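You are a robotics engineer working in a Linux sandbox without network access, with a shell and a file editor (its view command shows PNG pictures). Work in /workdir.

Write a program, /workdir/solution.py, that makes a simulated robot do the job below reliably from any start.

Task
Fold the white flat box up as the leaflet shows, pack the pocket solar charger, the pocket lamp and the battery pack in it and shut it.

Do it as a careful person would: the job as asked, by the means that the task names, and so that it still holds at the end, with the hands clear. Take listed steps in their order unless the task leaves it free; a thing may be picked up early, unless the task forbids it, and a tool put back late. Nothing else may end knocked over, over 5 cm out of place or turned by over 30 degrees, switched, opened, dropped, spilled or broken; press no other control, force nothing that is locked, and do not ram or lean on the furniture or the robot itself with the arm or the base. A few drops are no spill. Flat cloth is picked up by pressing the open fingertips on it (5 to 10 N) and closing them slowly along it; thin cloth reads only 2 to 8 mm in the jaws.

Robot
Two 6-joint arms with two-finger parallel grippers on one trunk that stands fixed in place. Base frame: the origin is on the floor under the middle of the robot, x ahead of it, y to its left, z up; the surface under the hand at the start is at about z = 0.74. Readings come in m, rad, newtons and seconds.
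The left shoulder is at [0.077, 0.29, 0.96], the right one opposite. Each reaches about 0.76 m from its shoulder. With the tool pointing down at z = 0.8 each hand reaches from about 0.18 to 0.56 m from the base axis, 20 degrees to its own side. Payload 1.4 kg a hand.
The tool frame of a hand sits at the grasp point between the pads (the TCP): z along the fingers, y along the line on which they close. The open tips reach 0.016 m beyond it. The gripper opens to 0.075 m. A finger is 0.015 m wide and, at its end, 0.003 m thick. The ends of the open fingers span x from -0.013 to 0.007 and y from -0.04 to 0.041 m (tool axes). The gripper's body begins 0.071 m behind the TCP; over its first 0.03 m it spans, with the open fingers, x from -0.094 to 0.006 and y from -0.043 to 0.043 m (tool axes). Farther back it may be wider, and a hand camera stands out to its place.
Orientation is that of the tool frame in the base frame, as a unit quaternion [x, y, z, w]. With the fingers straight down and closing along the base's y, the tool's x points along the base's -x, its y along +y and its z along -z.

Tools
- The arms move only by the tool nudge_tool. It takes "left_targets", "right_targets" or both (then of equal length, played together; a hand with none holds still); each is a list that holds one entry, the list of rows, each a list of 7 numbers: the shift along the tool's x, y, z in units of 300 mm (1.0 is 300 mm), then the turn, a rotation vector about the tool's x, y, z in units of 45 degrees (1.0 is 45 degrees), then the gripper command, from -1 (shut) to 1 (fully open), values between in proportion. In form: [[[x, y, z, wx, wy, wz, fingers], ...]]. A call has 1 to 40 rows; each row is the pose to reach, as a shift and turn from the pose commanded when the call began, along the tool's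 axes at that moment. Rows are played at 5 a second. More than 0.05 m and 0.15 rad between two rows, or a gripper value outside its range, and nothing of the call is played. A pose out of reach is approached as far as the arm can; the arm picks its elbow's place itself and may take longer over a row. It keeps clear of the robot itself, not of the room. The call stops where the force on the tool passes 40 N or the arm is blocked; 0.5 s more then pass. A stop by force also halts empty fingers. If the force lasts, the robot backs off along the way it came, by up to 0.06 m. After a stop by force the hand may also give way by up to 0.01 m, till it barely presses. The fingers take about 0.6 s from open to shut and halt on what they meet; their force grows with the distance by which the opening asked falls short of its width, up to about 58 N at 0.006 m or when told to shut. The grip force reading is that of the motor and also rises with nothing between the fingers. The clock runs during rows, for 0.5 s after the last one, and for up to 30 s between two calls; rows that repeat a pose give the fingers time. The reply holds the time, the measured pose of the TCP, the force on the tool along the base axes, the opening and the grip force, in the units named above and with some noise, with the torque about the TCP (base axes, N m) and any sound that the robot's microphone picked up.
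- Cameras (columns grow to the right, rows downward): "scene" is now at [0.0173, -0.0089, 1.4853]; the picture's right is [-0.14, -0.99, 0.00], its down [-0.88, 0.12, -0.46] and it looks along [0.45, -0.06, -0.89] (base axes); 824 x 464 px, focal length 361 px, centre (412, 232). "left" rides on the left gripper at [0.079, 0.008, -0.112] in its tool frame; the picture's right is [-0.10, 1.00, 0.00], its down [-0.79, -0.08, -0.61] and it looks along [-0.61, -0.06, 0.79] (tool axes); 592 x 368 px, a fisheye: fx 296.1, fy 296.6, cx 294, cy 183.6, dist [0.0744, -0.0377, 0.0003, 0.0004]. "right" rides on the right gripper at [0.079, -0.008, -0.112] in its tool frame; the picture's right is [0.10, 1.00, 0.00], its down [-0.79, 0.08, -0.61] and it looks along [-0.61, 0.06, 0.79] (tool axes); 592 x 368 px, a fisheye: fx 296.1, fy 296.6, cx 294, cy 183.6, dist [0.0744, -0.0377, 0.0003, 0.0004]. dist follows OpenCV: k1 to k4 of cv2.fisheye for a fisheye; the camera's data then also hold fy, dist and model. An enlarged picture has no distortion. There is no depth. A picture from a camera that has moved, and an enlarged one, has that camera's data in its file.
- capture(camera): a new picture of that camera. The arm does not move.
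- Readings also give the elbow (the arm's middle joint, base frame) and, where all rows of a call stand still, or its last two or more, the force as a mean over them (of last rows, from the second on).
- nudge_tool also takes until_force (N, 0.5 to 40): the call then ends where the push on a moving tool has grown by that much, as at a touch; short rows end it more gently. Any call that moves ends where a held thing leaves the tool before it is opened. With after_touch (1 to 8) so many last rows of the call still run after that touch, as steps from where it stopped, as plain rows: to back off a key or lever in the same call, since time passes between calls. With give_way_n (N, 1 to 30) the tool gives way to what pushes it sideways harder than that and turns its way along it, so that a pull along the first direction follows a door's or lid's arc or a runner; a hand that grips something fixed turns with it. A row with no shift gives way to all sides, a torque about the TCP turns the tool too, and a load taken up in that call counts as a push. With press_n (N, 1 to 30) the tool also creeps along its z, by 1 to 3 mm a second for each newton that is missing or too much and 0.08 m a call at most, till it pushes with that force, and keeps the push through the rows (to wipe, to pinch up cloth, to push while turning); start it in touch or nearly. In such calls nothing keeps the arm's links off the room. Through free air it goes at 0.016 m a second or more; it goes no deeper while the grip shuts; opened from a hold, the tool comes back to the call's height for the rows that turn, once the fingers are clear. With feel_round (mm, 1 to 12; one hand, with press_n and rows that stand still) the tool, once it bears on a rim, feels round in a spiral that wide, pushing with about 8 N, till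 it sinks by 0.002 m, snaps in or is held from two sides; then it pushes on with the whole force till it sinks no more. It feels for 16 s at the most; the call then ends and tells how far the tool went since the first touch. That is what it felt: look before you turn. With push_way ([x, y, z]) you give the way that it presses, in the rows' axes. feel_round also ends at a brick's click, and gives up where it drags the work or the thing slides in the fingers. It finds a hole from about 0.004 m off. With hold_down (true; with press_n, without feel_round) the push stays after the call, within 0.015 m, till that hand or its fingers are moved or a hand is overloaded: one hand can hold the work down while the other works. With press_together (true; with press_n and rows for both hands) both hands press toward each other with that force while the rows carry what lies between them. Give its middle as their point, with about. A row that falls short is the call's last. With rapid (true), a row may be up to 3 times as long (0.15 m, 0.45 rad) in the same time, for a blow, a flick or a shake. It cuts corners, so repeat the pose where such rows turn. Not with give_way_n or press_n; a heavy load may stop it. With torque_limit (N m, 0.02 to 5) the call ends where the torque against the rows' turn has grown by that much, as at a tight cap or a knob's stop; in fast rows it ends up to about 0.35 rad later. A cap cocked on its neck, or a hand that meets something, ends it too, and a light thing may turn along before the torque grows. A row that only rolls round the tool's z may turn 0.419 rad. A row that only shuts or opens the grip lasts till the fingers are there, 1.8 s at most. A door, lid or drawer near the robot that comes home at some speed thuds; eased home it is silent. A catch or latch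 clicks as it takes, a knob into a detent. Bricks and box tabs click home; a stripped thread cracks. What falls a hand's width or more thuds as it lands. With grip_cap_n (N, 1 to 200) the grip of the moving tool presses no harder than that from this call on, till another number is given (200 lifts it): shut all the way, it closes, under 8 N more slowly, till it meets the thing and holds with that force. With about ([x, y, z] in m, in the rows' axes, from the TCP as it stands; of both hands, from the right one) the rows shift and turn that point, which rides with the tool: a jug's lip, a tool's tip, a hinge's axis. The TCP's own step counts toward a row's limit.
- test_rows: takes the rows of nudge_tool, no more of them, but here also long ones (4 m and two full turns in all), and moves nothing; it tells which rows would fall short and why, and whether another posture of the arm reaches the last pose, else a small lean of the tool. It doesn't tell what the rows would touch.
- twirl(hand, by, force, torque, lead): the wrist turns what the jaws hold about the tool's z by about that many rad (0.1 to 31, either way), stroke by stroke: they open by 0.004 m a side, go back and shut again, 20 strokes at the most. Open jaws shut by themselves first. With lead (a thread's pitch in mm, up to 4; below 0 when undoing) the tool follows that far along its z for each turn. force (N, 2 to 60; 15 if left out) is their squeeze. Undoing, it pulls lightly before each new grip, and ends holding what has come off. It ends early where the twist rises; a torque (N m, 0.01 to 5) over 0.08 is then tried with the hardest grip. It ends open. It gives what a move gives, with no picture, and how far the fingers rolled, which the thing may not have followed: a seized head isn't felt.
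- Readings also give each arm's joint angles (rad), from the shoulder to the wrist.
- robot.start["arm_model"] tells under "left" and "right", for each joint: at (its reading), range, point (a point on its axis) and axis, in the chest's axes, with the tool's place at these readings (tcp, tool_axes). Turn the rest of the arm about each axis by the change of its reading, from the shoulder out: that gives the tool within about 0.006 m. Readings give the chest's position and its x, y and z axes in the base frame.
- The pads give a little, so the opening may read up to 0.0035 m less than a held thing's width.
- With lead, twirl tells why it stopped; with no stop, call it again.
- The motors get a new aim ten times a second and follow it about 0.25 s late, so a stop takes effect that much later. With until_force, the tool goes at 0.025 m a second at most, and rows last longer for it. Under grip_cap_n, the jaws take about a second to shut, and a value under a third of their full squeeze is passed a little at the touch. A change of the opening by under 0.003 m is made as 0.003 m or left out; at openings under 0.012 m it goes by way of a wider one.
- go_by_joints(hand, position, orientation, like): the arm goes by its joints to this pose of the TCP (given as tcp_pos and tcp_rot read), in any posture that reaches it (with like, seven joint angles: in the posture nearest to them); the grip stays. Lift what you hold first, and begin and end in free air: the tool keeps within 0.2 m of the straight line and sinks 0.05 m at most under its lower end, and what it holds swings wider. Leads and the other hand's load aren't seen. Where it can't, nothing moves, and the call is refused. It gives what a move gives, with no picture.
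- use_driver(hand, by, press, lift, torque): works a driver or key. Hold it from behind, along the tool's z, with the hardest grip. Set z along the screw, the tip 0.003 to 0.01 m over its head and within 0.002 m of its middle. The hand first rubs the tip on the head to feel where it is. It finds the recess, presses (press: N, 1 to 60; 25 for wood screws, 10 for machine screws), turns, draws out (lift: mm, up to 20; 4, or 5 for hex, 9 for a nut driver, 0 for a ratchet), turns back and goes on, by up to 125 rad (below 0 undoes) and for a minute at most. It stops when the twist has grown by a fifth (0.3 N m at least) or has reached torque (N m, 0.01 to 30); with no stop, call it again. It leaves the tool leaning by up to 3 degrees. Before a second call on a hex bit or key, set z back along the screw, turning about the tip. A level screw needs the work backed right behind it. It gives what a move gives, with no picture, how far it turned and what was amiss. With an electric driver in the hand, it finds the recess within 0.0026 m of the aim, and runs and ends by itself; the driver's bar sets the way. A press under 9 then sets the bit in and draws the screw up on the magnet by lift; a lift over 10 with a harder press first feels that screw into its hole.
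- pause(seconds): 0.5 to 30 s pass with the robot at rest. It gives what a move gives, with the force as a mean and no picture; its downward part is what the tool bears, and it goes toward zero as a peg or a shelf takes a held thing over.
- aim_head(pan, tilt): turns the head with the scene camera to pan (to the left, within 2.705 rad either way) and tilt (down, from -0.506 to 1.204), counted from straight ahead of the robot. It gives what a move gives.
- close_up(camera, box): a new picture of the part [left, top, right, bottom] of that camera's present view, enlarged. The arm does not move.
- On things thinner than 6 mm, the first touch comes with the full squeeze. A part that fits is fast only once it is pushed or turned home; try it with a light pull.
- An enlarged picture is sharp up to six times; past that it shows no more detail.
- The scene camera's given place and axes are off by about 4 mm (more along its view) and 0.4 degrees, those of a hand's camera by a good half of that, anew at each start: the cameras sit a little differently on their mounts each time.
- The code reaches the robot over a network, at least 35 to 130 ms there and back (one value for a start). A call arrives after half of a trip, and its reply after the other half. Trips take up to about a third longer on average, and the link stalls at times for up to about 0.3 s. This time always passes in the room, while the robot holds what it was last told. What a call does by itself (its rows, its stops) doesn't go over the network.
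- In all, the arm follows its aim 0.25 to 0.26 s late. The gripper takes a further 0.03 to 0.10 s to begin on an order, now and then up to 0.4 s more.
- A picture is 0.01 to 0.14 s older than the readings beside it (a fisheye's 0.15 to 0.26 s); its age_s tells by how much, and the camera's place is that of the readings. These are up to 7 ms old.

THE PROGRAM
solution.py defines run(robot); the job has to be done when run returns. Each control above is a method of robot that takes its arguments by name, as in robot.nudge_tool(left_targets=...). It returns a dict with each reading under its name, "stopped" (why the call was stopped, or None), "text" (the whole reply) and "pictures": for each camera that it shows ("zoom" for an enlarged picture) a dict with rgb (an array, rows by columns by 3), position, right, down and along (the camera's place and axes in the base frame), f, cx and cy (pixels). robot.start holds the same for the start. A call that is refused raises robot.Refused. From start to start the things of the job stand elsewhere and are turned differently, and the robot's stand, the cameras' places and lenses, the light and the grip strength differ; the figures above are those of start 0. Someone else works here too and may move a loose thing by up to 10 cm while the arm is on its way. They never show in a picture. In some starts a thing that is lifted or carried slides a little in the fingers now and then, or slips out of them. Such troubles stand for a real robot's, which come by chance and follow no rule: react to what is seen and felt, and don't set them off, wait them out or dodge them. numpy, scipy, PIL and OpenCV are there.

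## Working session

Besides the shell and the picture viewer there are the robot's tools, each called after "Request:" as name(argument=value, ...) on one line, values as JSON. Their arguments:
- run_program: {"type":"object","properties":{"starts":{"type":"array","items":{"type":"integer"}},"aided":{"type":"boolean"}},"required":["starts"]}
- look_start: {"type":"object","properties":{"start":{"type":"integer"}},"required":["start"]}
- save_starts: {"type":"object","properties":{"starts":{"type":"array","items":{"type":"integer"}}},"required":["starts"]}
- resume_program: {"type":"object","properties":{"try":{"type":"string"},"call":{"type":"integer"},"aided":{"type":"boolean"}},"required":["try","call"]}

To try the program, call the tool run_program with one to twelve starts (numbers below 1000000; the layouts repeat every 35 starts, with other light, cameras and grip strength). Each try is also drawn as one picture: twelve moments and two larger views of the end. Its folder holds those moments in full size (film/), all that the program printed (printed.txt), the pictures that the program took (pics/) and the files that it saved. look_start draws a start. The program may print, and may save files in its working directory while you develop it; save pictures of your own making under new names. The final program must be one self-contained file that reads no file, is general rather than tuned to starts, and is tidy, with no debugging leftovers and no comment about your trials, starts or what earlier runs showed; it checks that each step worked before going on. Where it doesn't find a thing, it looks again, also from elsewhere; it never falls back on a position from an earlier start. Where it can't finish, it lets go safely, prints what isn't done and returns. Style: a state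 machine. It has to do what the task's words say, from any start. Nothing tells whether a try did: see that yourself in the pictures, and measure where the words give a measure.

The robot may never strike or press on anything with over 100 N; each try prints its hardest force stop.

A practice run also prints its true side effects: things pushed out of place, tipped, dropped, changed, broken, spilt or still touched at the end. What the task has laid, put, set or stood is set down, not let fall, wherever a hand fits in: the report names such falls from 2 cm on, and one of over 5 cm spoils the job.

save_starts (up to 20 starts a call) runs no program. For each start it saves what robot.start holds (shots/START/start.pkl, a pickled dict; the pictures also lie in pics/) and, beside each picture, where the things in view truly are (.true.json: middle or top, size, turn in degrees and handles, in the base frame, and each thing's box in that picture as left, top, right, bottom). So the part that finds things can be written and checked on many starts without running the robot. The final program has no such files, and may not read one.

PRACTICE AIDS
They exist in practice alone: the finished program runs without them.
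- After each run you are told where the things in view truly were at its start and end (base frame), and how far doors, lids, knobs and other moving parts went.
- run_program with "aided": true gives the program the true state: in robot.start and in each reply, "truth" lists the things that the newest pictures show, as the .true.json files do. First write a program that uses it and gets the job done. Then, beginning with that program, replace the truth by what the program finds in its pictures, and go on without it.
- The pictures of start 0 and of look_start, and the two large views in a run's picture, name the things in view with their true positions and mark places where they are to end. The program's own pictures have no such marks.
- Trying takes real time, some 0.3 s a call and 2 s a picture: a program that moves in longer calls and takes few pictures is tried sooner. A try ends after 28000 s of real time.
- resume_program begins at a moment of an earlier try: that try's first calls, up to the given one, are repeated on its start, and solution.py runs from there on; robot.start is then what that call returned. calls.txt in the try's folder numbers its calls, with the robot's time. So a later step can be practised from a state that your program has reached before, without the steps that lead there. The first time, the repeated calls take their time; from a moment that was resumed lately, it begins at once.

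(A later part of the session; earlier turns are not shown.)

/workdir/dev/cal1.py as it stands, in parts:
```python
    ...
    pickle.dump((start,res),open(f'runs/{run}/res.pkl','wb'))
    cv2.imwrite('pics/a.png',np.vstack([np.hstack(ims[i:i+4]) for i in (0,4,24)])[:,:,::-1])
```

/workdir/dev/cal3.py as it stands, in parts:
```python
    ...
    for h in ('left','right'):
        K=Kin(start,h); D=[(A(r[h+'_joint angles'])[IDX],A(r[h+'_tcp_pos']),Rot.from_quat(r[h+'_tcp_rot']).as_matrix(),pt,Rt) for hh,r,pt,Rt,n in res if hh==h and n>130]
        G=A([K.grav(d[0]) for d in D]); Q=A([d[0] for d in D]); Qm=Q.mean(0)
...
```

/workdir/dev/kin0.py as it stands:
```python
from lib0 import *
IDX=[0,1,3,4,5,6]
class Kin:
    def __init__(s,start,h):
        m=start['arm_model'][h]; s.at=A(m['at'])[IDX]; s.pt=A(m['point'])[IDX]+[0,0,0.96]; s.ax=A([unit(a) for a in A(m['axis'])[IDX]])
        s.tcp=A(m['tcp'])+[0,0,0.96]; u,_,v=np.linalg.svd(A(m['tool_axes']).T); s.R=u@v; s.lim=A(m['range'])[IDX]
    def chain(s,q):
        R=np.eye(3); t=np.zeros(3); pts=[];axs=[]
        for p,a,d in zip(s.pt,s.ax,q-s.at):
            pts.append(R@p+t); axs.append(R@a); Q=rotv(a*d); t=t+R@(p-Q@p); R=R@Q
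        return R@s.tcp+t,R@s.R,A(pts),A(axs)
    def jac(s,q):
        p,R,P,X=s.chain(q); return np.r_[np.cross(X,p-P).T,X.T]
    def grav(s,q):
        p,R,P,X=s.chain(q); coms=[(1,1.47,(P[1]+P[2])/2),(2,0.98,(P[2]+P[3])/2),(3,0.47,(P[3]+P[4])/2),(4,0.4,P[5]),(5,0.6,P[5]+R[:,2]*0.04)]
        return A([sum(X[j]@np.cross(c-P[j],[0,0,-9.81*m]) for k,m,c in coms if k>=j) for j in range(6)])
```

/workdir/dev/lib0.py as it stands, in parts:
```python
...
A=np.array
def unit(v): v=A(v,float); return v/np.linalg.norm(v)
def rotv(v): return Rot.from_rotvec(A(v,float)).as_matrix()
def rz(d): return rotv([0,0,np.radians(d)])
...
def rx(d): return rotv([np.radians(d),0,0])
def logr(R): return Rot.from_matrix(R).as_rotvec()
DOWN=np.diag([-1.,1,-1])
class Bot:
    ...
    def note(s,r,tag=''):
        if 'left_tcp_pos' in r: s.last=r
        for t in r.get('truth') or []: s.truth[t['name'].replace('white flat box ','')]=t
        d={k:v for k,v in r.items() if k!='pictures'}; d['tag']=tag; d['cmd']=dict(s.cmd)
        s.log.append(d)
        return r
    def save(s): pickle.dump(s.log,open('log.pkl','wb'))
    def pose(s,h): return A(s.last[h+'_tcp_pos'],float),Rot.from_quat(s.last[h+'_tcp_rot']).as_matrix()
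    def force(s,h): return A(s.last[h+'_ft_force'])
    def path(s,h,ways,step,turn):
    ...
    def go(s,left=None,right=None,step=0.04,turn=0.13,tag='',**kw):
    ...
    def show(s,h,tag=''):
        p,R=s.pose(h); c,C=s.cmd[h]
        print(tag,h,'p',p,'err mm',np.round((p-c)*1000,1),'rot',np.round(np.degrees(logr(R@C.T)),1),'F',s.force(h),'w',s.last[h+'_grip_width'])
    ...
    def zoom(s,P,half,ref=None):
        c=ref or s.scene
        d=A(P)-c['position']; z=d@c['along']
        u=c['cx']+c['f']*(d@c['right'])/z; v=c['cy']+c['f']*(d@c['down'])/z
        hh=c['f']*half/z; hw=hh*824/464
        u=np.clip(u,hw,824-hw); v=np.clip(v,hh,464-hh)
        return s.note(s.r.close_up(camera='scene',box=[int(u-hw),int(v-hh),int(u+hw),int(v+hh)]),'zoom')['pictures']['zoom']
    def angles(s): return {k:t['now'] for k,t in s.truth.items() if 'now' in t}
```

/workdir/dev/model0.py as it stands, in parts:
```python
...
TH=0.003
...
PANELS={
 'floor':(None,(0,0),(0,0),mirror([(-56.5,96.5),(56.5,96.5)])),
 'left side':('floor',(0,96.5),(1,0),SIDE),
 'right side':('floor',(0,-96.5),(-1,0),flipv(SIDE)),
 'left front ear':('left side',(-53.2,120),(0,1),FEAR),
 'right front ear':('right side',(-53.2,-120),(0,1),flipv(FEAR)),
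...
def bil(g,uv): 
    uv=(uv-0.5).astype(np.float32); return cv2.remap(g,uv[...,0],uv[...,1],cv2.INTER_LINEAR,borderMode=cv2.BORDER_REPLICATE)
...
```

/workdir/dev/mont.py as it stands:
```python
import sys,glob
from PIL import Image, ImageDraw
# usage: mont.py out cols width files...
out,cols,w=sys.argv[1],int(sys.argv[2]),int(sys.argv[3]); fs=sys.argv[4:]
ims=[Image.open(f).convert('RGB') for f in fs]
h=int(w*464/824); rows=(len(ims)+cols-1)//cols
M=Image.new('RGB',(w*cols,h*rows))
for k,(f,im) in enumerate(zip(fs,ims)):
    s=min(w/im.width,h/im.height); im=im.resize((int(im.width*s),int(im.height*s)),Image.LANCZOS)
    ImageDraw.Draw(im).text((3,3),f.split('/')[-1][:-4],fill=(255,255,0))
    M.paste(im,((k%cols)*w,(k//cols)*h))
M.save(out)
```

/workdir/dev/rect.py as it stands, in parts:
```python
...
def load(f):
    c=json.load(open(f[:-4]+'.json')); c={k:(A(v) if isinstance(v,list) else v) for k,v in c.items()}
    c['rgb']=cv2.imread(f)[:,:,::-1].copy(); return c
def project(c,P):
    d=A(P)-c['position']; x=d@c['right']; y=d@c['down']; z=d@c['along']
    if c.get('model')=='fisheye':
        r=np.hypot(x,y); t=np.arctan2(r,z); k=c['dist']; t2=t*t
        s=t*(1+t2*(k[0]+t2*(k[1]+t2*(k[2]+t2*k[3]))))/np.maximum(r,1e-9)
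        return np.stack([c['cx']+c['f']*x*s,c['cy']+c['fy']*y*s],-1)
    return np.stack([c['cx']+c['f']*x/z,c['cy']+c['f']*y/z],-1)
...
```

```bash
cd /workdir; cat > dev/e3.py <<'E'
import sys; sys.path.insert(0,'/workdir/dev')
from lib0 import *
def run(robot):
    b=Bot(robot); b.scene=robot.start['pictures']['scene']
    b.go(left=[([0.25,0.35,0.98],DOWN)],right=[([0.22,-0.45,0.95],DOWN)])
    c=b.scene; P=A([0.34,-0.02,0.93]); los=unit(P+[0,-0.03,0]-c['position'])
    z=unit(A([0,1,0.])-los*los[1]); out=[]
    for y,g in [(np.cross(z,los),1),(np.cross(z,los),-1),(los,-1),(-los,1)]:
        R=np.c_[np.cross(y,z),y,z]
        b.go(right=[(P,R,g)]*3); b.show('right')
        out.append((b.pose('right'),b.zoom(P-z*0.07,0.115),b.zoom(P-z*0.01,0.05)))
    pickle.dump(out,open('g.pkl','wb'))
E
cp dev/e3.py solution.py
```

```text
(no output)
```

Request:
run_program(starts=[63])

```text
start 63: the program ran to its end; ended at 18 s after 14 calls; force stops 0; side effects: none; picture: runs/006_start63/film.png
truly, at the start (base frame, m): white flat box middle [0.378, -0.088, 0.741], turned -90.0 degrees; pocket solar charger middle [0.356, 0.105, 0.748], turned 56.0 degrees; white flat box inside top [0.38, -0.088, 0.743], turned -90.0 degrees; pocket lamp middle [0.453, 0.107, 0.749], turned -126.0 degrees; battery pack middle [0.548, 0.113, 0.749], turned -26.0 degrees; white flat box front wall middle [0.299, -0.088, 0.741], turned to -0.0 degrees (shut 90.0, open 0.0); white flat box wall top middle [0.273, -0.088, 0.741], turned to -0.0 degrees (shut 90.0, open 0.0); white flat box inner wall middle [0.248, -0.088, 0.741], turned to -0.0 degrees (shut 90.0, open 0.0); white flat box right front ear middle [0.297, -0.207, 0.741], turned to -0.0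 degrees (shut 90.0, open 0.0); white flat box right side middle [0.378, -0.207, 0.741], turned to 0.0 degrees (shut 90.0, open 0.0); white flat box left front ear middle [0.297, 0.031, 0.741], turned to -0.0 degrees (shut 90.0, open 0.0); white flat box back wall middle [0.458, -0.088, 0.741], turned to -0.0 degrees (shut 90.0, open 0.0); white flat box left side middle [0.378, 0.031, 0.741], turned to 0.0 degrees (shut 90.0, open 0.0); white flat box right back ear middle [0.457, -0.207, 0.741], turned to 0.0 degrees (shut 90.0, open 0.0); white flat box left back ear middle [0.457, 0.031, 0.741], turned to 0.0 degrees (shut 90.0, open 0.0); white flat box lid middle [0.532, -0.088, 0.741], turned to -0.0 degrees (shut 90.0, open 0.0)
truly, at the end (base frame, m): white flat box middle [0.378, -0.088, 0.741], turned -90.0 degrees; pocket solar charger middle [0.356, 0.105, 0.748], turned 56.0 degrees; white flat box inside top [0.38, -0.088, 0.743], turned -90.0 degrees; pocket lamp middle [0.453, 0.107, 0.749], turned -126.0 degrees; battery pack middle [0.548, 0.113, 0.749], turned -26.0 degrees; white flat box left side middle [0.378, 0.031, 0.741], turned to 0.0 degrees (shut 90.0, open 0.0); white flat box left front ear middle [0.297, 0.031, 0.741], turned to -0.0 degrees (shut 90.0, open 0.0); white flat box front wall middle [0.299, -0.088, 0.741], turned to -0.0 degrees (shut 90.0, open 0.0); white flat box wall top middle [0.273, -0.088, 0.741], turned to -0.0 degrees (shut 90.0, open 0.0); white flat box inner wall middle [0.248, -0.088, 0.741], turned to -0.0 degrees (shut 90.0, open 0.0); white flat box left back ear middle [0.457, 0.031, 0.741], turned to 0.0 degrees (shut 90.0, open 0.0); white flat box back wall middle [0.458, -0.088, 0.741], turned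 to -0.0 degrees (shut 90.0, open 0.0); white flat box left lid wing middle [0.534, 0.02, 0.741], turned to 0.0 degrees (shut 90.0, open 0.0); white flat box right side middle [0.378, -0.207, 0.741], turned to 0.0 degrees (shut 90.0, open 0.0); white flat box right front ear middle [0.297, -0.207, 0.741], turned to -0.0 degrees (shut 90.0, open 0.0); white flat box lid middle [0.532, -0.088, 0.741], turned to -0.0 degrees (shut 90.0, open 0.0)
truly, parts that move: white flat box front wall turns from 90 (shut) to 0 (open) degrees: -0 at the start, -0 to -0 on the way, -0 at the end; white flat box wall top turns from 90 (shut) to 0 (open) degrees: -0 at the start, -0 to -0 on the way, -0 at the end; white flat box inner wall turns from 90 (shut) to 0 (open) degrees: -0 at the start, -0 to -0 on the way, -0 at the end; white flat box right front ear turns from 90 (shut) to 0 (open) degrees: -0 at the start, -0 to -0 on the way, -0 at the end; white flat box right side turns from 90 (shut) to 0 (open) degrees: 0 at the start, 0 to 0 on the way, 0 at the end; white flat box left front ear turns from 90 (shut) to 0 (open) degrees: -0 at the start, -0 to -0 on the way, -0 at the end; white flat box back wall turns from 90 (shut) to 0 (open) degrees: -0 at the start, -0 to -0 on the way, -0 at the end; white flat box left side turns from 90 (shut) to 0 (open) degrees: 0 at the start, 0 to 0 on the way, 0 at the end
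 right p [ 0.3404 -0.0216  0.9309] err mm [ 0.4 -1.6  0.9] rot [ 0.1  0.2 -0.5] F [-0.6 -0.1 -0.4] w 0.075
 right p [ 0.3401 -0.0201  0.9302] err mm [ 0.1 -0.1  0.2] rot [ 0.   0.3 -0.2] F [-0.3 -0.7 -0.2] w 0.0
 right p [ 0.3408 -0.0205  0.9316] err mm [ 0.8 -0.5  1.6] rot [-0.2 27.9 -1.2] F [-0.1  0.6 -0.7] w 0.0
 right p [ 0.3402 -0.02    0.9322] err mm [0.2 0.  2.2] rot [-0.2 28.1 -1.2] F [-0.6 -0.2  0.7] w 0.0748
```

```bash
cd /workdir; cat > dev/g1.py <<'E'
import sys; sys.path.insert(0,'/workdir/dev')
from model0 import *
out=pickle.load(open(sys.argv[1],'rb')); ims=[]
for k,((p,R),c1,c2) in enumerate(out):
    S=0.00033; zs=np.arange(0.03,-0.19,-S); ts=np.arange(-0.1,0.1,S); Z,T=np.meshgrid(zs,ts)
    P=np.stack([-0.005+0*Z,T,Z],-1) if k<2 else np.stack([T,0*Z,Z],-1)
    uv=project(c1,p+P@R.T); im=bil(c1['rgb'],uv); im=(255*(im/255.)**0.7).astype(np.uint8)
    for z in np.arange(0.02,-0.19,-0.02):
        x=int((0.03-z)/S); im[::3,x]=(255,0,0); cv2.putText(im,'%d'%round(z*1000),(x,12),0,0.4,(255,255,0))
    for t in np.arange(-0.08,0.1,0.02):
        y=int((t+0.1)/S); im[y,::3]=(255,0,0); cv2.putText(im,'%d'%round(t*1000),(0,y),0,0.4,(255,255,0))
    ims.append(im)
cv2.imwrite('pics/a.png',np.vstack([np.hstack(ims[:2]),np.hstack(ims[2:])])[:,:,::-1])
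E
sed -i 's/for y,g in .*/for y,g in [(np.cross(z,los),1),(np.cross(z,los),-1),(los,-1),(-los,1)]:/; s/z=unit(A(\[0,1,0.\])-los\*los\[1\])/z=unit(A([0,1,0.])-los*los[1])/' dev/e3.py
python3 - <<'E'
s=open('/workdir/dev/e3.py').read()
s=s.replace("for y,g in [(np.cross(z,los),1),(np.cross(z,los),-1),(los,-1),(-los,1)]:","for y,g in [(np.cross(z,los),1),(np.cross(z,los),-1),(los,-1),(los,1)]:")
s=s.replace("R=np.c_[np.cross(y,z),y,z]","R=np.c_[np.cross(y,z),y,z]\n        if len(out)==2: b.go(right=[(P,R0)])\n        R0=R")
open('/workdir/dev/e3.py','w').write(s)
E
python3 dev/g1.py runs/006_start63/g.pkl
```

```text
(no output)
```

View /workdir/pics/a.png

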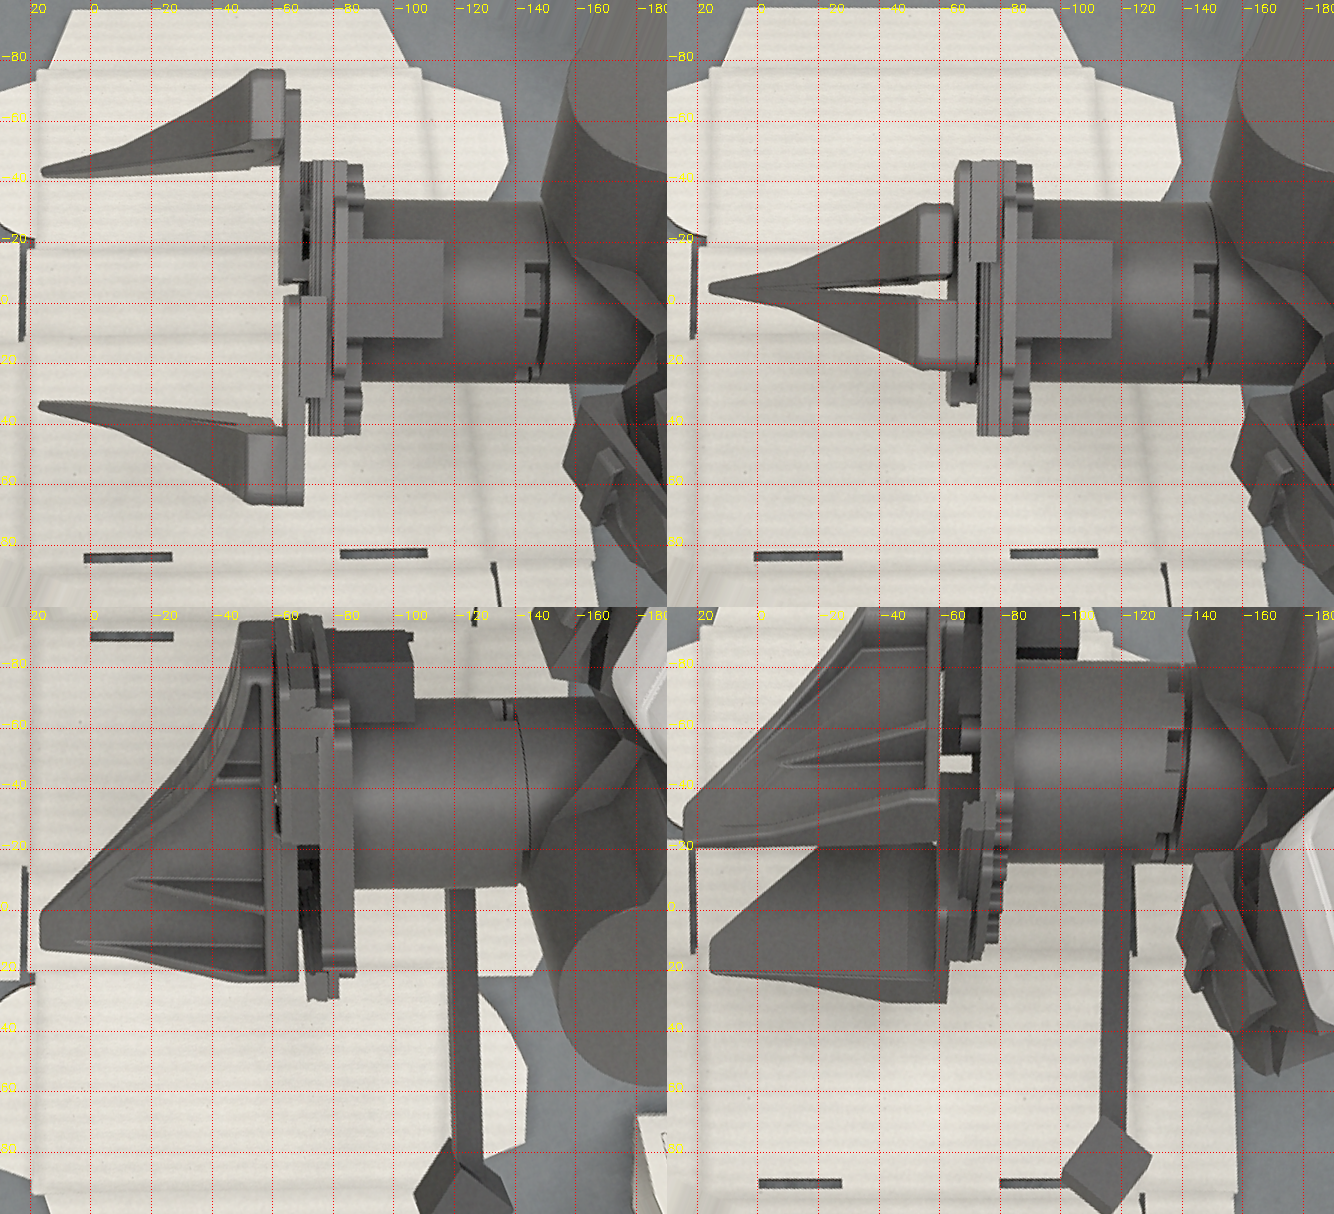

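```bash
cd /workdir; cat > dev/bot1.py <<'E'
import sys; sys.path.insert(0,'/workdir/dev')
from kin0 import *
from model0 import PANELS,TH
CAL={'left':A([0.2,0.3,0.5,3.7,-0.4,-2.0, 19.7,2.2,-4.2, 0.8,-0.8,0]),'right':A([0.2,-0.1,0.5,0,0.9,-0.1, 3.6,1.4,-3.3, -0.1,-0.4,0])}
def rot3(a,t):
    c,s=np.cos(t),np.sin(t); x,y,z=a; k=1-c
    return A([[c+x*x*k,x*y*k-z*s,x*z*k+y*s],[x*y*k+z*s,c+y*y*k,y*z*k-x*s],[x*z*k-y*s,y*z*k+x*s,c+z*z*k]])
class Arm(Kin):
    def __init__(s,start,h):
        Kin.__init__(s,start,h); c=CAL[h]; s.dq=np.radians(c[:6]); s.bt=c[6:9]/1000; s.bR=rotv(np.radians(c[9:]))
    def true(s,q):
        p,R,_,_=s.chain(q+s.dq); return s.pt[0]+s.bR@(p-s.pt[0])+s.bt,s.bR@R
    def ik(s,p,R,q):
        p=s.pt[0]+s.bR.T@(p-s.bt-s.pt[0]); R=s.bR.T@R; q=q+s.dq
        for i in range(40):
            a,B,P,X=s.chain(q); e=np.r_[p-a,0.2*logr(R@B.T)]
            if np.linalg.norm(e)<2e-5: break
            J=np.r_[np.cross(X,a-P).T,0.2*X.T]
            d=np.linalg.solve(J.T@J+1e-5*np.eye(6),J.T@e); q=np.clip(q+d*min(1,0.4/abs(d).max()),s.lim[:,0]+s.dq,s.lim[:,1]+s.dq)
        return q-s.dq,np.linalg.norm(e)
def tool(z,x):
    z=unit(z); x=unit(A(x,float)-z*(z@A(x,float))); return np.c_[x,np.cross(z,x),z]
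TIP=A([0.0,0,0.016])
class Bot1(Bot):
    def __init__(s,robot):
        Bot.__init__(s,robot); s.arm={h:Arm(robot.start if 'arm_model' in robot.start else pickle.load(open('/workdir/shots/28/start.pkl','rb')),h) for h in ('left','right')}
        s.scene=robot.start.get('pictures',{}).get('scene'); s.aim={h:s.tpose(h) for h in s.arm}
    def q(s,h): return A(s.last[h+'_joint angles'])[IDX]
    def tpose(s,h,pt=TIP):
        q=s.q(h); a,B,_,_=s.arm[h].chain(q); p,R=s.arm[h].true(q); pr,Rr=s.pose(h); R=R@B.T@Rr
        return p+pr-a+R@pt,R
    def mv(s,left=None,right=None,step=0.035,turn=0.12,**kw):
        # ways of the fingertip, true frame
        W={}
        for h,ways in (('left',left),('right',right)):
            if not ways: continue
            p,R=s.aim[h]; g=s.grip[h]; q=s.q(h); out=[]; worst=0
            for w in ways:
                p2=p if w[0] is None else A(w[0],float); R2=R if w[1] is None else w[1]; g=w[2] if len(w)>2 and w[2] is not None else g
                v=logr(R.T@R2); n=max(1,int(np.ceil(max(np.linalg.norm(p2-p)/step,np.linalg.norm(v)/turn)-1e-9)))
                for k in range(1,n+1):
                    Rk=R@rotv(v*k/n); q,e=s.arm[h].ik(p+(p2-p)*k/n-Rk@TIP,Rk,q); worst=max(worst,e)
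                    out.append((*s.arm[h].chain(q)[:2],g))
                p,R=p2,R2
            if worst>0.001: print('REACH',h,kw.get('tag',''),round(worst,4),q)
            s.aim[h]=(p,R); W[h]=out
        r=s.go(**W,step=0.049,turn=0.149,**kw)
        if r['stopped']:
            for h in W: s.aim[h]=s.tpose(h)
        t=r['text']
        for l in t.split('\n'):
            if any(k in l.lower() for k in('click','sound','thud','short','clear')): print('  TEXT',l)
        return r
    def box(s):
        t=s.truth['white flat box']; s.C=A([*t['centre'][:2],0.74])
        a=t['yaw']+90
        s.Rb=rz(a)
    def B(s,u,v,z): return s.C+s.Rb@A([u,v,z])/1000
    def rep(s,h,tag='',keys=()):
        p,R=s.tpose(h); an=s.angles(); t=s.truth['white flat box']
        print(tag,h[0],'tip',np.round(s.Rb.T@(p-s.C)*1000,1),'aim',np.round(s.Rb.T@(s.aim[h][0]-s.C)*1000,1),'F',s.force(h),[an.get(k) for k in keys],'box',np.round(s.Rb.T@(A(t['centre'])-s.C)*1000),t['yaw'],t['tilt'])
    def look(s,half=0.13,at=(0,0,20)): return s.zoom(s.B(*at),half)
PARK={'left':([0.25,0.35,0.96],DOWN),'right':([0.22,-0.45,0.95],DOWN)}
E
cat > dev/e4.py <<'E'
import sys; sys.path.insert(0,'/workdir/dev')
from bot1 import *
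def run(robot):
    b=Bot1(robot); b.box(); B=b.B; K=['left side','left front ear','left back ear']
    Rh=rx(20)@rz(90)@DOWN
    Rl=rx(-25)@DOWN
    b.mv(right=[(B(0,-10,80),Rh,1),(B(0,-10,15),Rh)],left=[(B(0,152,120),Rl,-1),(B(0,152,15),Rl)])
    b.look()
    for z in (8,5,2,-1,-4,-7,-10):
        b.mv(right=[(B(0,-10,z),Rh)]); b.rep('right')
    for z in (8,5,2,0,-2,-4):
        b.mv(left=[(B(0,152,z),Rl)]); b.rep('left')
    for v in (148,144,141,138,135):
        b.mv(left=[(B(0,v,-2),Rl)]); b.rep('left','',K)
    b.look(0.07,(0,120,10))
    arc=lambda a,r:B(0,96.5+r*np.cos(np.radians(a)),r*np.sin(np.radians(a)))
    for a in (5,10,20,30,45,60):
        b.mv(left=[(arc(a,39),Rl)]); b.rep('left',a,K)
    b.look()
    b.mv(left=[(B(0,135,30),Rl)]); b.rep('left','off',K)
    for v in (100,92,84,76):
        b.mv(left=[(B(0,v,30),Rl)],step=0.01); b.rep('left','in',K)
        b.mv(left=[(B(0,135,30),Rl)],step=0.01); b.rep('left','off',K)
    b.look()
    b.note(robot.pause(seconds=20)); b.rep('left','wait',K); b.rep('right')
    b.save()
E
cp dev/e4.py solution.py
```

```text
(no output)
```

Request:
run_program(starts=[63], aided=true)

```text
start 63: the program ran to its end; ended at 56 s after 39 calls; force stops 0; side effects: pk box is still touched; picture: runs/007_start63/film.png
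truly, at the start (base frame, m): white flat box middle [0.378, -0.088, 0.741], turned -90.0 degrees; pocket solar charger middle [0.356, 0.105, 0.748], turned 56.0 degrees; white flat box inside top [0.38, -0.088, 0.743], turned -90.0 degrees; pocket lamp middle [0.453, 0.107, 0.749], turned -126.0 degrees; battery pack middle [0.548, 0.113, 0.749], turned -26.0 degrees; white flat box front wall middle [0.299, -0.088, 0.741], turned to -0.0 degrees (shut 90.0, open 0.0); white flat box wall top middle [0.273, -0.088, 0.741], turned to -0.0 degrees (shut 90.0, open 0.0); white flat box inner wall middle [0.248, -0.088, 0.741], turned to -0.0 degrees (shut 90.0, open 0.0); white flat box right front ear middle [0.297, -0.207, 0.741], turned to -0.0 degrees (shut 90.0, open 0.0); white flat box right side middle [0.378, -0.207, 0.741], turned to 0.0 degrees (shut 90.0, open 0.0); white flat box left front ear middle [0.297, 0.031, 0.741], turned to -0.0 degrees (shut 90.0, open 0.0); white flat box back wall middle [0.458, -0.088, 0.741], turned to -0.0 degrees (shut 90.0, open 0.0); white flat box left side middle [0.378, 0.031, 0.741], turned to 0.0 degrees (shut 90.0, open 0.0); white flat box right back ear middle [0.457, -0.207, 0.741], turned to 0.0 degrees (shut 90.0, open 0.0); white flat box left back ear middle [0.457, 0.031, 0.741], turned to 0.0 degrees (shut 90.0, open 0.0); white flat box lid middle [0.532, -0.088, 0.741], turned to -0.0 degrees (shut 90.0, open 0.0)
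truly, at the end (base frame, m): white flat box middle [0.378, -0.088, 0.741], turned -90.0 degrees; pocket solar charger middle [0.355, 0.105, 0.748], turned 55.0 degrees; white flat box inside top [0.38, -0.088, 0.743], turned -90.0 degrees; pocket lamp middle [0.453, 0.107, 0.749], turned -126.0 degrees; battery pack middle [0.548, 0.113, 0.749], turned -26.0 degrees; white flat box left side middle [0.378, 0.031, 0.741], turned to 0.0 degrees (shut 90.0, open 0.0); white flat box front wall middle [0.299, -0.088, 0.741], turned to 0.0 degrees (shut 90.0, open 0.0); white flat box back wall middle [0.458, -0.088, 0.741], turned to 0.0 degrees (shut 90.0, open 0.0); white flat box left front ear middle [0.297, 0.031, 0.742], turned to 0.0 degrees (shut 90.0, open 0.0); white flat box left back ear middle [0.457, 0.031, 0.741], turned to 0.0 degrees (shut 90.0, open 0.0); white flat box right side middle [0.378, -0.207, 0.741], turned to 0.0 degrees (shut 90.0, open 0.0); white flat box wall top middle [0.273, -0.088, 0.742], turned to -0.0 degrees (shut 90.0, open 0.0); white flat box right back ear middle [0.457, -0.207, 0.741], turned to 0.0 degrees (shut 90.0, open 0.0); white flat box inner wall middle [0.248, -0.088, 0.742], turned to -0.0 degrees (shut 90.0, open 0.0); white flat box right front ear middle [0.297, -0.207, 0.742], turned to 0.0 degrees (shut 90.0, open 0.0); white flat box lid middle [0.532, -0.088, 0.742], turned to -0.0 degrees (shut 90.0, open 0.0)
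truly, parts that move: white flat box front wall turns from 90 (shut) to 0 (open) degrees: -0 at the start, -0 to -0 on the way, 0 at the end; white flat box wall top turns from 90 (shut) to 0 (open) degrees: -0 at the start, -0 to -0 on the way, -0 at the end; white flat box inner wall turns from 90 (shut) to 0 (open) degrees: -0 at the start, -0 to -0 on the way, -0 at the end; white flat box right front ear turns from 90 (shut) to 0 (open) degrees: -0 at the start, -0 to -0 on the way, 0 at the end; white flat box right side turns from 90 (shut) to 0 (open) degrees: 0 at the start, 0 to 0 on the way, 0 at the end; white flat box left front ear turns from 90 (shut) to 0 (open) degrees: -0 at the start, -0 to -0 on the way, 0 at the end; white flat box back wall turns from 90 (shut) to 0 (open) degrees: -0 at the start, -0 to -0 on the way, 0 at the end; white flat box left side turns from 90 (shut) to 0 (open) degrees: 0 at the start, 0 to 0 on the way, 0 at the end
0. 152.  -2.] F [ 2.  -0.2 -0.2] [] box [0. 0. 1.] -90.0 0
 l tip [  5.8 149.4   1.9] aim [  0. 152.  -4.] F [-0.2 -0.3  2.4] [] box [0. 0. 1.] -90.0 0
 l tip [  4.2 146.9   1. ] aim [  0. 148.  -2.] F [-0.7  1.3  1.9] [0.0, 0.0, 0.0] box [0. 0. 1.] -90.0 0
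 l tip [  2.  143.7   0.9] aim [  0. 144.  -2.] F [-1.  -0.4 -0.2] [0.0, 0.0, 0.0] box [0. 0. 1.] -90.0 0
 l tip [  1.3 142.   -0.2] aim [  0. 141.  -2.] F [-1.3  1.6  0.5] [0.0, 0.0, 0.0] box [0. 0. 1.] -90.0 0
 l tip [  1.2 141.9  -0.5] aim [  0. 138.  -2.] F [-1.3  1.9 -0.2] [0.0, 0.0, 0.0] box [0. 0. 1.] -90.0 0
 l tip [  1.3 141.3  -0.6] aim [  0. 135.  -2.] F [0.1 3.2 2. ] [0.0, 0.0, 0.0] box [0. 0. 1.] -90.0 0
5 l tip [  1.  141.6   0.6] aim [  0.  135.4   3.4] F [-0.4  2.1 -0.1] [0.0, 0.0, 0.0] box [0. 0. 1.] -90.0 0
10 l tip [  0.1 141.7   1.1] aim [  0.  134.9   6.8] F [ 0.5  0.8 -2. ] [0.0, 0.0, 0.0] box [0. 0. 1.] -90.0 0
20 l tip [ -0.2 136.4   8.9] aim [  0.  133.1  13.3] F [ 2.5 -1.4 -0.6] [0.0, 0.0, 0.0] box [0. 0. 1.] -90.0 0
30 l tip [ -1.1 133.2  14.4] aim [  0.  130.3  19.5] F [-0.9  0.6 -0.4] [0.0, 0.0, 0.0] box [0. 0. 1.] -90.0 0
45 l tip [ -0.9 126.2  23. ] aim [  0.  124.1  27.6] F [-0.9  0.2 -0.3] [0.0, 0.0, 0.0] box [0. 0. 1.] -90.0 0
60 l tip [ -1.5 117.4  30.4] aim [  0.  116.   33.8] F [-1.4  0.3 -0.6] [0.0, 0.0, 0.0] box [0. 0. 1.] -90.0 0
off l tip [ -1.4 133.7  27.4] aim [  0. 135.  30.] F [ 1.1 -1.9  0.6] [0.0, 0.0, 0.0] box [0. 0. 1.] -90.0 0
in l tip [ 0.1 99.5 31.3] aim [  0. 100.  30.] F [-1.4  0.4  0.8] [0.0, 0.0, 0.0] box [0. 0. 1.] -90.0 0
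off l tip [ -0.8 134.9  28.1] aim [  0. 135.  30.] F [ 1.4 -0.6 -0.2] [0.0, 0.0, 0.0] box [0. 0. 1.] -90.0 0
in l tip [ 1.  92.9 32.1] aim [ 0. 92. 30.] F [-1.9  1.   0.6] [0.0, 0.0, 0.0] box [0. 0. 1.] -90.0 0
off l tip [ -1.7 135.6  27.8] aim [  0. 135.  30.] F [-1.   0.4  0.4] [0.0, 0.0, 0.0] box [0. 0. 1.] -90.0 0
in l tip [-0.1 83.1 32.3] aim [ 0. 84. 30.] F [-0.4  0.5  0.4] [0.0, 0.0, 0.0] box [0. 0. 1.] -90.0 0
off l tip [ -1.1 134.4  28. ] aim [  0. 135.  30.] F [ 1.6 -0.7  0.1] [0.0, 0.0, 0.0] box [0. 0. 1.] -90.0 0
in l tip [ 0.1 75.2 32. ] aim [ 0. 76. 30.] F [-1.4 -0.5  0.9] [0.0, 0.0, 0.0] box [0. 0. 1.] -90.0 0
off l tip [ -1.8 134.2  28.4] aim [  0. 135.  30.] F [ 1.1 -1.1  0.1] [0.0, 0.0, 0.0] box [0. 0. 1.] -90.0 0
wait l tip [ -1.9 134.4  28.4] aim [  0. 135.  30.] F [-0.8 -0.2 -1. ] [0.0, 0.0, 0.0] box [0. 0. 1.] -90.0 0
 r tip [ 1.7 -9.3  1.8] aim [  0. -10. -10.] F [-2.2 -2.   8. ] [] box [0. 0. 1.] -90.0 0
```

```bash
cd /workdir; head -14 runs/007_start63/printed.txt | cut -c1-90; python3 dev/mont.py pics/a.png 2 700 $(ls runs/007_start63/pics/*zoom.png | head -2)
```

```text
 r tip [ 1.2 -9.9  9. ] aim [  0. -10.   8.] F [ 0.2 -0.2  0.1] [] box [0. 0. 1.] -90.0 0
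 r tip [ 1.7 -9.5  6.6] aim [  0. -10.   5.] F [ 0.9 -0.1  0.5] [] box [0. 0. 1.] -90.0 0
 r tip [ 1.8 -9.4  2.8] aim [  0. -10.   2.] F [-0.3 -0.2  0.2] [] box [0. 0. 1.] -90.0 0
 r tip [ 1.6 -9.4  2.3] aim [  0. -10.  -1.] F [-0.4  0.3  2.4] [] box [0. 0. 1.] -90.0 0
 r tip [ 1.4 -8.7  2.3] aim [  0. -10.  -4.] F [-0.1  0.   3.6] [] box [0. 0. 1.] -90.0 0
 r tip [ 1.7 -9.5  2. ] aim [  0. -10.  -7.] F [-1.1 -0.6  4.8] [] box [0. 0. 1.] -90.0 0
 r tip [ 1.8 -9.7  1.9] aim [  0. -10. -10.] F [-0.9 -1.8  8. ] [] box [0. 0. 1.] -90.0 0
 l tip [  2.8 150.8  10.3] aim [  0. 152.   8.] F [ 0.1 -0.9  0.4] [] box [0. 0. 1.] -90.0
 l tip [  3.4 150.6   8. ] aim [  0. 152.   5.] F [0.6 0.5 1.1] [] box [0. 0. 1.] -90.0 0
 l tip [  4.1 150.1   6.2] aim [  0. 152.   2.] F [ 0.5 -0.2  0.7] [] box [0. 0. 1.] -90.0
 l tip [  4.4 149.9   5. ] aim [  0. 152.   0.] F [ 0.7 -0.4  1.2] [] box [0. 0. 1.] -90.0
 l tip [  4.9 149.4   3.7] aim [  0. 152.  -2.] F [ 2.  -0.2 -0.2] [] box [0. 0. 1.] -90.0
 l tip [  5.8 149.4   1.9] aim [  0. 152.  -4.] F [-0.2 -0.3  2.4] [] box [0. 0. 1.] -90.0
 l tip [  4.2 146.9   1. ] aim [  0. 148.  -2.] F [-0.7  1.3  1.9] [0.0, 0.0, 0.0] box [0.
```

View /workdir/pics/a.png

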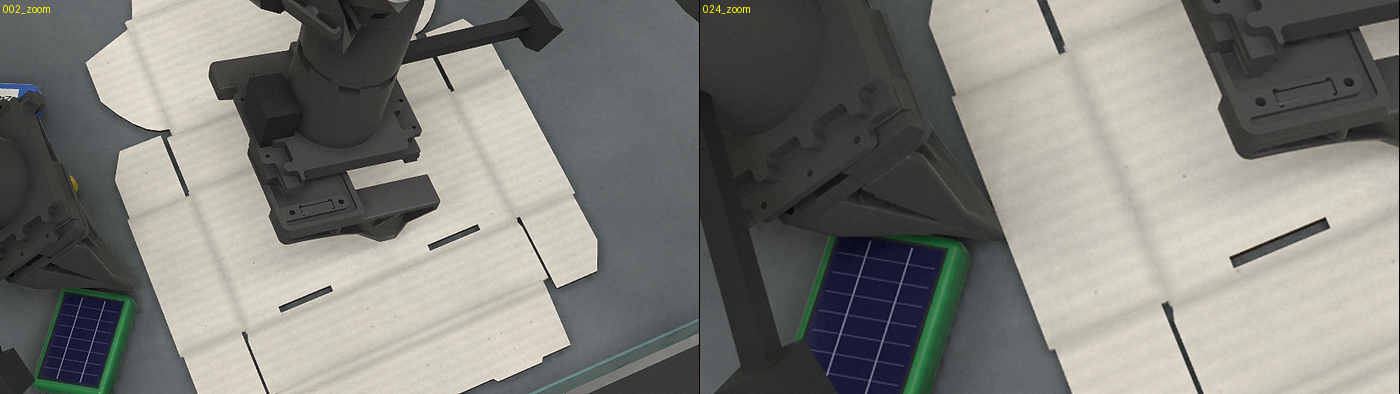

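```bash
cd /workdir; cat > dev/e5.py <<'E'
import sys; sys.path.insert(0,'/workdir/dev')
from bot1 import *
def run(robot):
    b=Bot1(robot); b.box(); B=b.B; K=['right side']
    Rh=rx(-25)@rz(-90)@DOWN
    b.mv(left=[(B(0,30,80),Rh,1),(B(0,30,15),Rh),(B(0,30,-25),Rh)],right=[(B(0,-152,120),rx(25)@DOWN,-1)])
    b.look(); b.rep('left')
    for name,R,g,over in [('y25',rx(25)@DOWN,-1,18),('y0',DOWN,-1,18),('y50',rx(50)@DOWN,-1,18),('y50 10',rx(50)@DOWN,-1,10),('-x45 open',rx(45)@rz(90)@DOWN@rz(0),1,18),('y40 open',rx(40)@DOWN,0,18)]:
        off=np.zeros(3)
        if name=='y40 open': off=R[:,1]*-0.01875*np.sign(-R[2,1])
        P=lambda u,v,z:B(u,v,z)+off
        b.mv(right=[(P(0,-154,50),R,g),(P(0,-154,10),R),(P(0,-154,-4),R),(P(0,-141.5+over,-4),R)],step=0.015); b.rep('right',name,K)
        b.look(0.06,(0,-140,10))
        for z in (2,8,14):
            b.mv(right=[(P(0,-141.5+over,z),R)],step=0.003); b.rep('right','   ',K)
        b.mv(right=[(P(0,-160,20),R)]); b.rep('right','   off',K)
    b.save()
E
cp dev/e5.py solution.py
```

```text
(no output)
```

Request:
run_program(starts=[63], aided=true)

```text
start 63: the program ran to its end; ended at 51 s after 38 calls; force stops 2, the hardest at 40 N; side effects: none; picture: runs/008_start63/film.png
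truly, at the start (base frame, m): white flat box middle [0.378, -0.088, 0.741], turned -90.0 degrees; pocket solar charger middle [0.356, 0.105, 0.748], turned 56.0 degrees; white flat box inside top [0.38, -0.088, 0.743], turned -90.0 degrees; pocket lamp middle [0.453, 0.107, 0.749], turned -126.0 degrees; battery pack middle [0.548, 0.113, 0.749], turned -26.0 degrees; white flat box front wall middle [0.299, -0.088, 0.741], turned to -0.0 degrees (shut 90.0, open 0.0); white flat box wall top middle [0.273, -0.088, 0.741], turned to -0.0 degrees (shut 90.0, open 0.0); white flat box inner wall middle [0.248, -0.088, 0.741], turned to -0.0 degrees (shut 90.0, open 0.0); white flat box right front ear middle [0.297, -0.207, 0.741], turned to -0.0 degrees (shut 90.0, open 0.0); white flat box right side middle [0.378, -0.207, 0.741], turned to 0.0 degrees (shut 90.0, open 0.0); white flat box left front ear middle [0.297, 0.031, 0.741], turned to -0.0 degrees (shut 90.0, open 0.0); white flat box back wall middle [0.458, -0.088, 0.741], turned to -0.0 degrees (shut 90.0, open 0.0); white flat box left side middle [0.378, 0.031, 0.741], turned to 0.0 degrees (shut 90.0, open 0.0); white flat box right back ear middle [0.457, -0.207, 0.741], turned to 0.0 degrees (shut 90.0, open 0.0); white flat box left back ear middle [0.457, 0.031, 0.741], turned to 0.0 degrees (shut 90.0, open 0.0); white flat box lid middle [0.532, -0.088, 0.741], turned to -0.0 degrees (shut 90.0, open 0.0)
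truly, at the end (base frame, m): white flat box middle [0.379, -0.074, 0.742], turned -91.0 degrees; pocket solar charger middle [0.356, 0.107, 0.748], turned 57.0 degrees; white flat box inside top [0.381, -0.074, 0.743], turned -91.0 degrees; pocket lamp middle [0.453, 0.107, 0.749], turned -126.0 degrees; battery pack middle [0.548, 0.113, 0.749], turned -26.0 degrees; white flat box right side middle [0.376, -0.193, 0.742], turned to -0.0 degrees (shut 90.0, open 0.0); white flat box front wall middle [0.3, -0.072, 0.742], turned to 0.0 degrees (shut 90.0, open 0.0); white flat box back wall middle [0.458, -0.076, 0.742], turned to -0.0 degrees (shut 90.0, open 0.0); white flat box left side middle [0.381, 0.045, 0.742], turned to 0.0 degrees (shut 90.0, open 0.0); white flat box right back ear middle [0.455, -0.194, 0.742], turned to 0.1 degrees (shut 90.0, open 0.0); white flat box right front ear middle [0.295, -0.191, 0.742], turned to 0.1 degrees (shut 90.0, open 0.0); white flat box wall top middle [0.274, -0.072, 0.742], turned to -0.0 degrees (shut 90.0, open 0.0); white flat box left back ear middle [0.46, 0.043, 0.742], turned to 0.0 degrees (shut 90.0, open 0.0); white flat box left front ear middle [0.3, 0.047, 0.742], turned to 0.0 degrees (shut 90.0, open 0.0); white flat box inner wall middle [0.248, -0.071, 0.742], turned to -0.0 degrees (shut 90.0, open 0.0); white flat box lid middle [0.532, -0.077, 0.742], turned to 0.0 degrees (shut 90.0, open 0.0)
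truly, parts that move: white flat box front wall turns from 90 (shut) to 0 (open) degrees: -0 at the start, -0 to 0.1 on the way, 0 at the end; white flat box wall top turns from 90 (shut) to 0 (open) degrees: -0 at the start, -0 to -0 on the way, -0 at the end; white flat box inner wall turns from 90 (shut) to 0 (open) degrees: -0 at the start, -0 to -0 on the way, -0 at the end; white flat box right front ear turns from 90 (shut) to 0 (open) degrees: -0 at the start, -0 to 0.1 on the way, 0.1 at the end; white flat box right side turns from 90 (shut) to 0 (open) degrees: 0 at the start, -0.1 to 6.6 on the way, -0 at the end; white flat box left front ear turns from 90 (shut) to 0 (open) degrees: -0 at the start, -0 to -0 on the way, 0 at the end; white flat box back wall turns from 90 (shut) to 0 (open) degrees: -0 at the start, -0 to -0 on the way, -0 at the end; white flat box left side turns from 90 (shut) to 0 (open) degrees: 0 at the start, 0 to 0 on the way, 0 at the end
 the force on the tool passed its limit at 40 N (the readings are from after the stop); the commanded pose is now the measured one
y50 r tip [   2.4 -144.1    4.7] aim [   2.4 -144.1    4.7] F [0.  0.1 0.3] [0.2] box [0. 0. 1.] -90.0 0
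    r tip [   5.5 -135.4    1.4] aim [   0.  -123.5    2. ] F [ 0.6 -5.6  4.2] [-0.0] box [1. 4. 1.] -90.0 0
    r tip [   4.  -134.9    2.5] aim [   0.  -123.5    8. ] F [ 1.9 -6.2  0.4] [-0.0] box [1. 4. 1.] -90.0 0
    r tip [   2.7 -133.2    4.2] aim [   0.  -123.5   14. ] F [ 0.1 -3.   0.9] [-0.0] box [1. 5. 1.] -90.0 0
   off r tip [   0.5 -161.1   17.7] aim [   0. -160.   20.] F [0.7 0.7 0.5] [-0.0] box [1. 5. 1.] -90.0 0
STOP  stopped in row 9 (right hand): the force on the tool passed its limit at 40 N (the readings are from after the stop); the commanded pose is now the measured one
y50 10 r tip [   2.8 -148.8    2.1] aim [   2.8 -148.8    2.1] F [ 0.1 -0.2 -0.5] [-0.0] box [1. 5. 1.] -90.0 0
    r tip [   4.  -134.6    1.7] aim [   0.  -131.5    2. ] F [ 0.1 -1.9  1.1] [-0.0] box [1. 6. 1.] -91.0 0
    r tip [   2.4 -133.9    3.5] aim [   0.  -131.5    8. ] F [ 0.6 -0.2 -0.1] [-0.0] box [1. 6. 2.] -91.0 0
    r tip [   0.9 -131.5    9.9] aim [   0.  -131.5   14. ] F [ 1.9 -0.8 -2. ] [-0.0] box [1. 6. 2.] -91.0 0
   off r tip [   2.7 -158.8   20.7] aim [   0. -160.   20.] F [-1.5  0.3 -0.3] [-0.0] box [1. 6. 2.] -91.0 0
-x45 open r tip [   9.  -131.8    3.4] aim [   0.  -123.5   -4. ] F [ 0.2 -1.6  2.2] [-0.0] box [1. 6. 1.] -91.0 0
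    r tip [   8.8 -130.1    4. ] aim [   0.  -123.5    2. ] F [ 0.5 -1.4  1.4] [-0.1] box [1. 8. 2.] -91.0 0
    r tip [   5.9 -128.2    5. ] aim [   0.  -123.5    8. ] F [ 1.9 -0.8 -0.4] [-0.0] box [1. 9. 2.] -91.0 0
    r tip [   1.2 -127.1    8.9] aim [   0.  -123.5   14. ] F [ 0.1 -0.2 -0.7] [-0.0] box [1. 9. 2.] -91.0 0
   off r tip [   0.2 -159.9   17.9] aim [   0. -160.   20.] F [-1.8  1.   0.5] [-0.0] box [1. 9. 2.] -91.0 0
y40 open r tip [   7.6 -118.2   12.2] aim [   0.  -109.1    8.1] F [ 1.8 -5.7  4.6] [-0.0] box [1. 9. 2.] -91.0 0
    r tip [   1.2 -112.3   12.4] aim [   0.  -109.1   14.1] F [-0.9 -0.3  1.7] [-0.0] box [ 1. 13.  2.] -91.0 0
    r tip [   0.5 -111.9   14.3] aim [   0.  -109.1   20.1] F [-0.3 -0.2 -0.3] [-0.0] box [ 1. 14.  2.] -91.0 0
    r tip [   0.5 -111.3   20.8] aim [   0.  -109.1   26.1] F [-0.4 -1.  -1.2] [-0.0] box [ 1. 14.  2.] -91.0 0
   off r tip [   0.1 -145.9   30.3] aim [   0.  -145.6   32.1] F [-2.5  1.5  0.9] [-0.0] box [ 1. 14.  2.] -91.0 0
```

```bash
cd /workdir; head -14 runs/008_start63/printed.txt | cut -c1-130; python3 dev/mont.py pics/a.png 3 500 $(ls runs/008_start63/pics/*zoom.png | tail -6)
```

```text
 l tip [ 1.1 27.8  2.5] aim [  0.  30. -25.] F [-1.5  5.4 12.5] [] box [0. 0. 1.] -90.0 0
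y25 r tip [   3.8 -140.9   -1.8] aim [   0.  -123.5   -4. ] F [ 0.4 -7.4  6.3] [0.0] box [0. 0. 1.] -90.0 0
    r tip [   3.9 -140.8   -1. ] aim [   0.  -123.5    2. ] F [ 1.8 -5.   2.1] [0.0] box [0. 0. 1.] -90.0 0
    r tip [   3.3 -140.9    0.4] aim [   0.  -123.5    8. ] F [-0.1 -4.1 -1.6] [1.5] box [0. 0. 1.] -90.0 0
    r tip [   0.  -127.7    9.1] aim [   0.  -123.5   14. ] F [ 0.5  0.2 -0.2] [1.3] box [0. 0. 1.] -90.0 0
   off r tip [  -1.5 -162.4   16.6] aim [   0. -160.   20.] F [ 0.9  0.3 -0.3] [1.3] box [0. 0. 1.] -90.0 0
y0 r tip [  -0.5 -141.8   -2.5] aim [   0.  -123.5   -4. ] F [-0.9 -4.   1.4] [0.4] box [0. 0. 1.] -90.0 0
    r tip [  -0.7 -142.    -1. ] aim [   0.  -123.5    2. ] F [ 0.3 -3.9 -1.1] [1.8] box [0. 0. 1.] -90.0 0
    r tip [  -0.9 -141.8    2.9] aim [   0.  -123.5    8. ] F [ 0.4 -3.9 -1.8] [6.6] box [0. 0. 1.] -90.0 0
    r tip [  -1.6 -131.     8.7] aim [   0.  -123.5   14. ] F [ 0.2 -0.2 -0.6] [0.2] box [0. 0. 1.] -90.0 0
   off r tip [  -0.6 -160.7   17.9] aim [   0. -160.   20.] F [ 1.4  1.2 -0.8] [0.2] box [0. 0. 1.] -90.0 0
STOP  stopped in row 15 (right hand): the force on the tool passed its limit at 40 N (the readings are from after the stop); the c
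y50 r tip [   2.4 -144.1    4.7] aim [   2.4 -144.1    4.7] F [0.  0.1 0.3] [0.2] box [0. 0. 1.] -90.0 0
    r tip [   5.5 -135.4    1.4] aim [   0.  -123.5    2. ] F [ 0.6 -5.6  4.2] [-0.0] box [1. 4. 1.] -90.0 0
```

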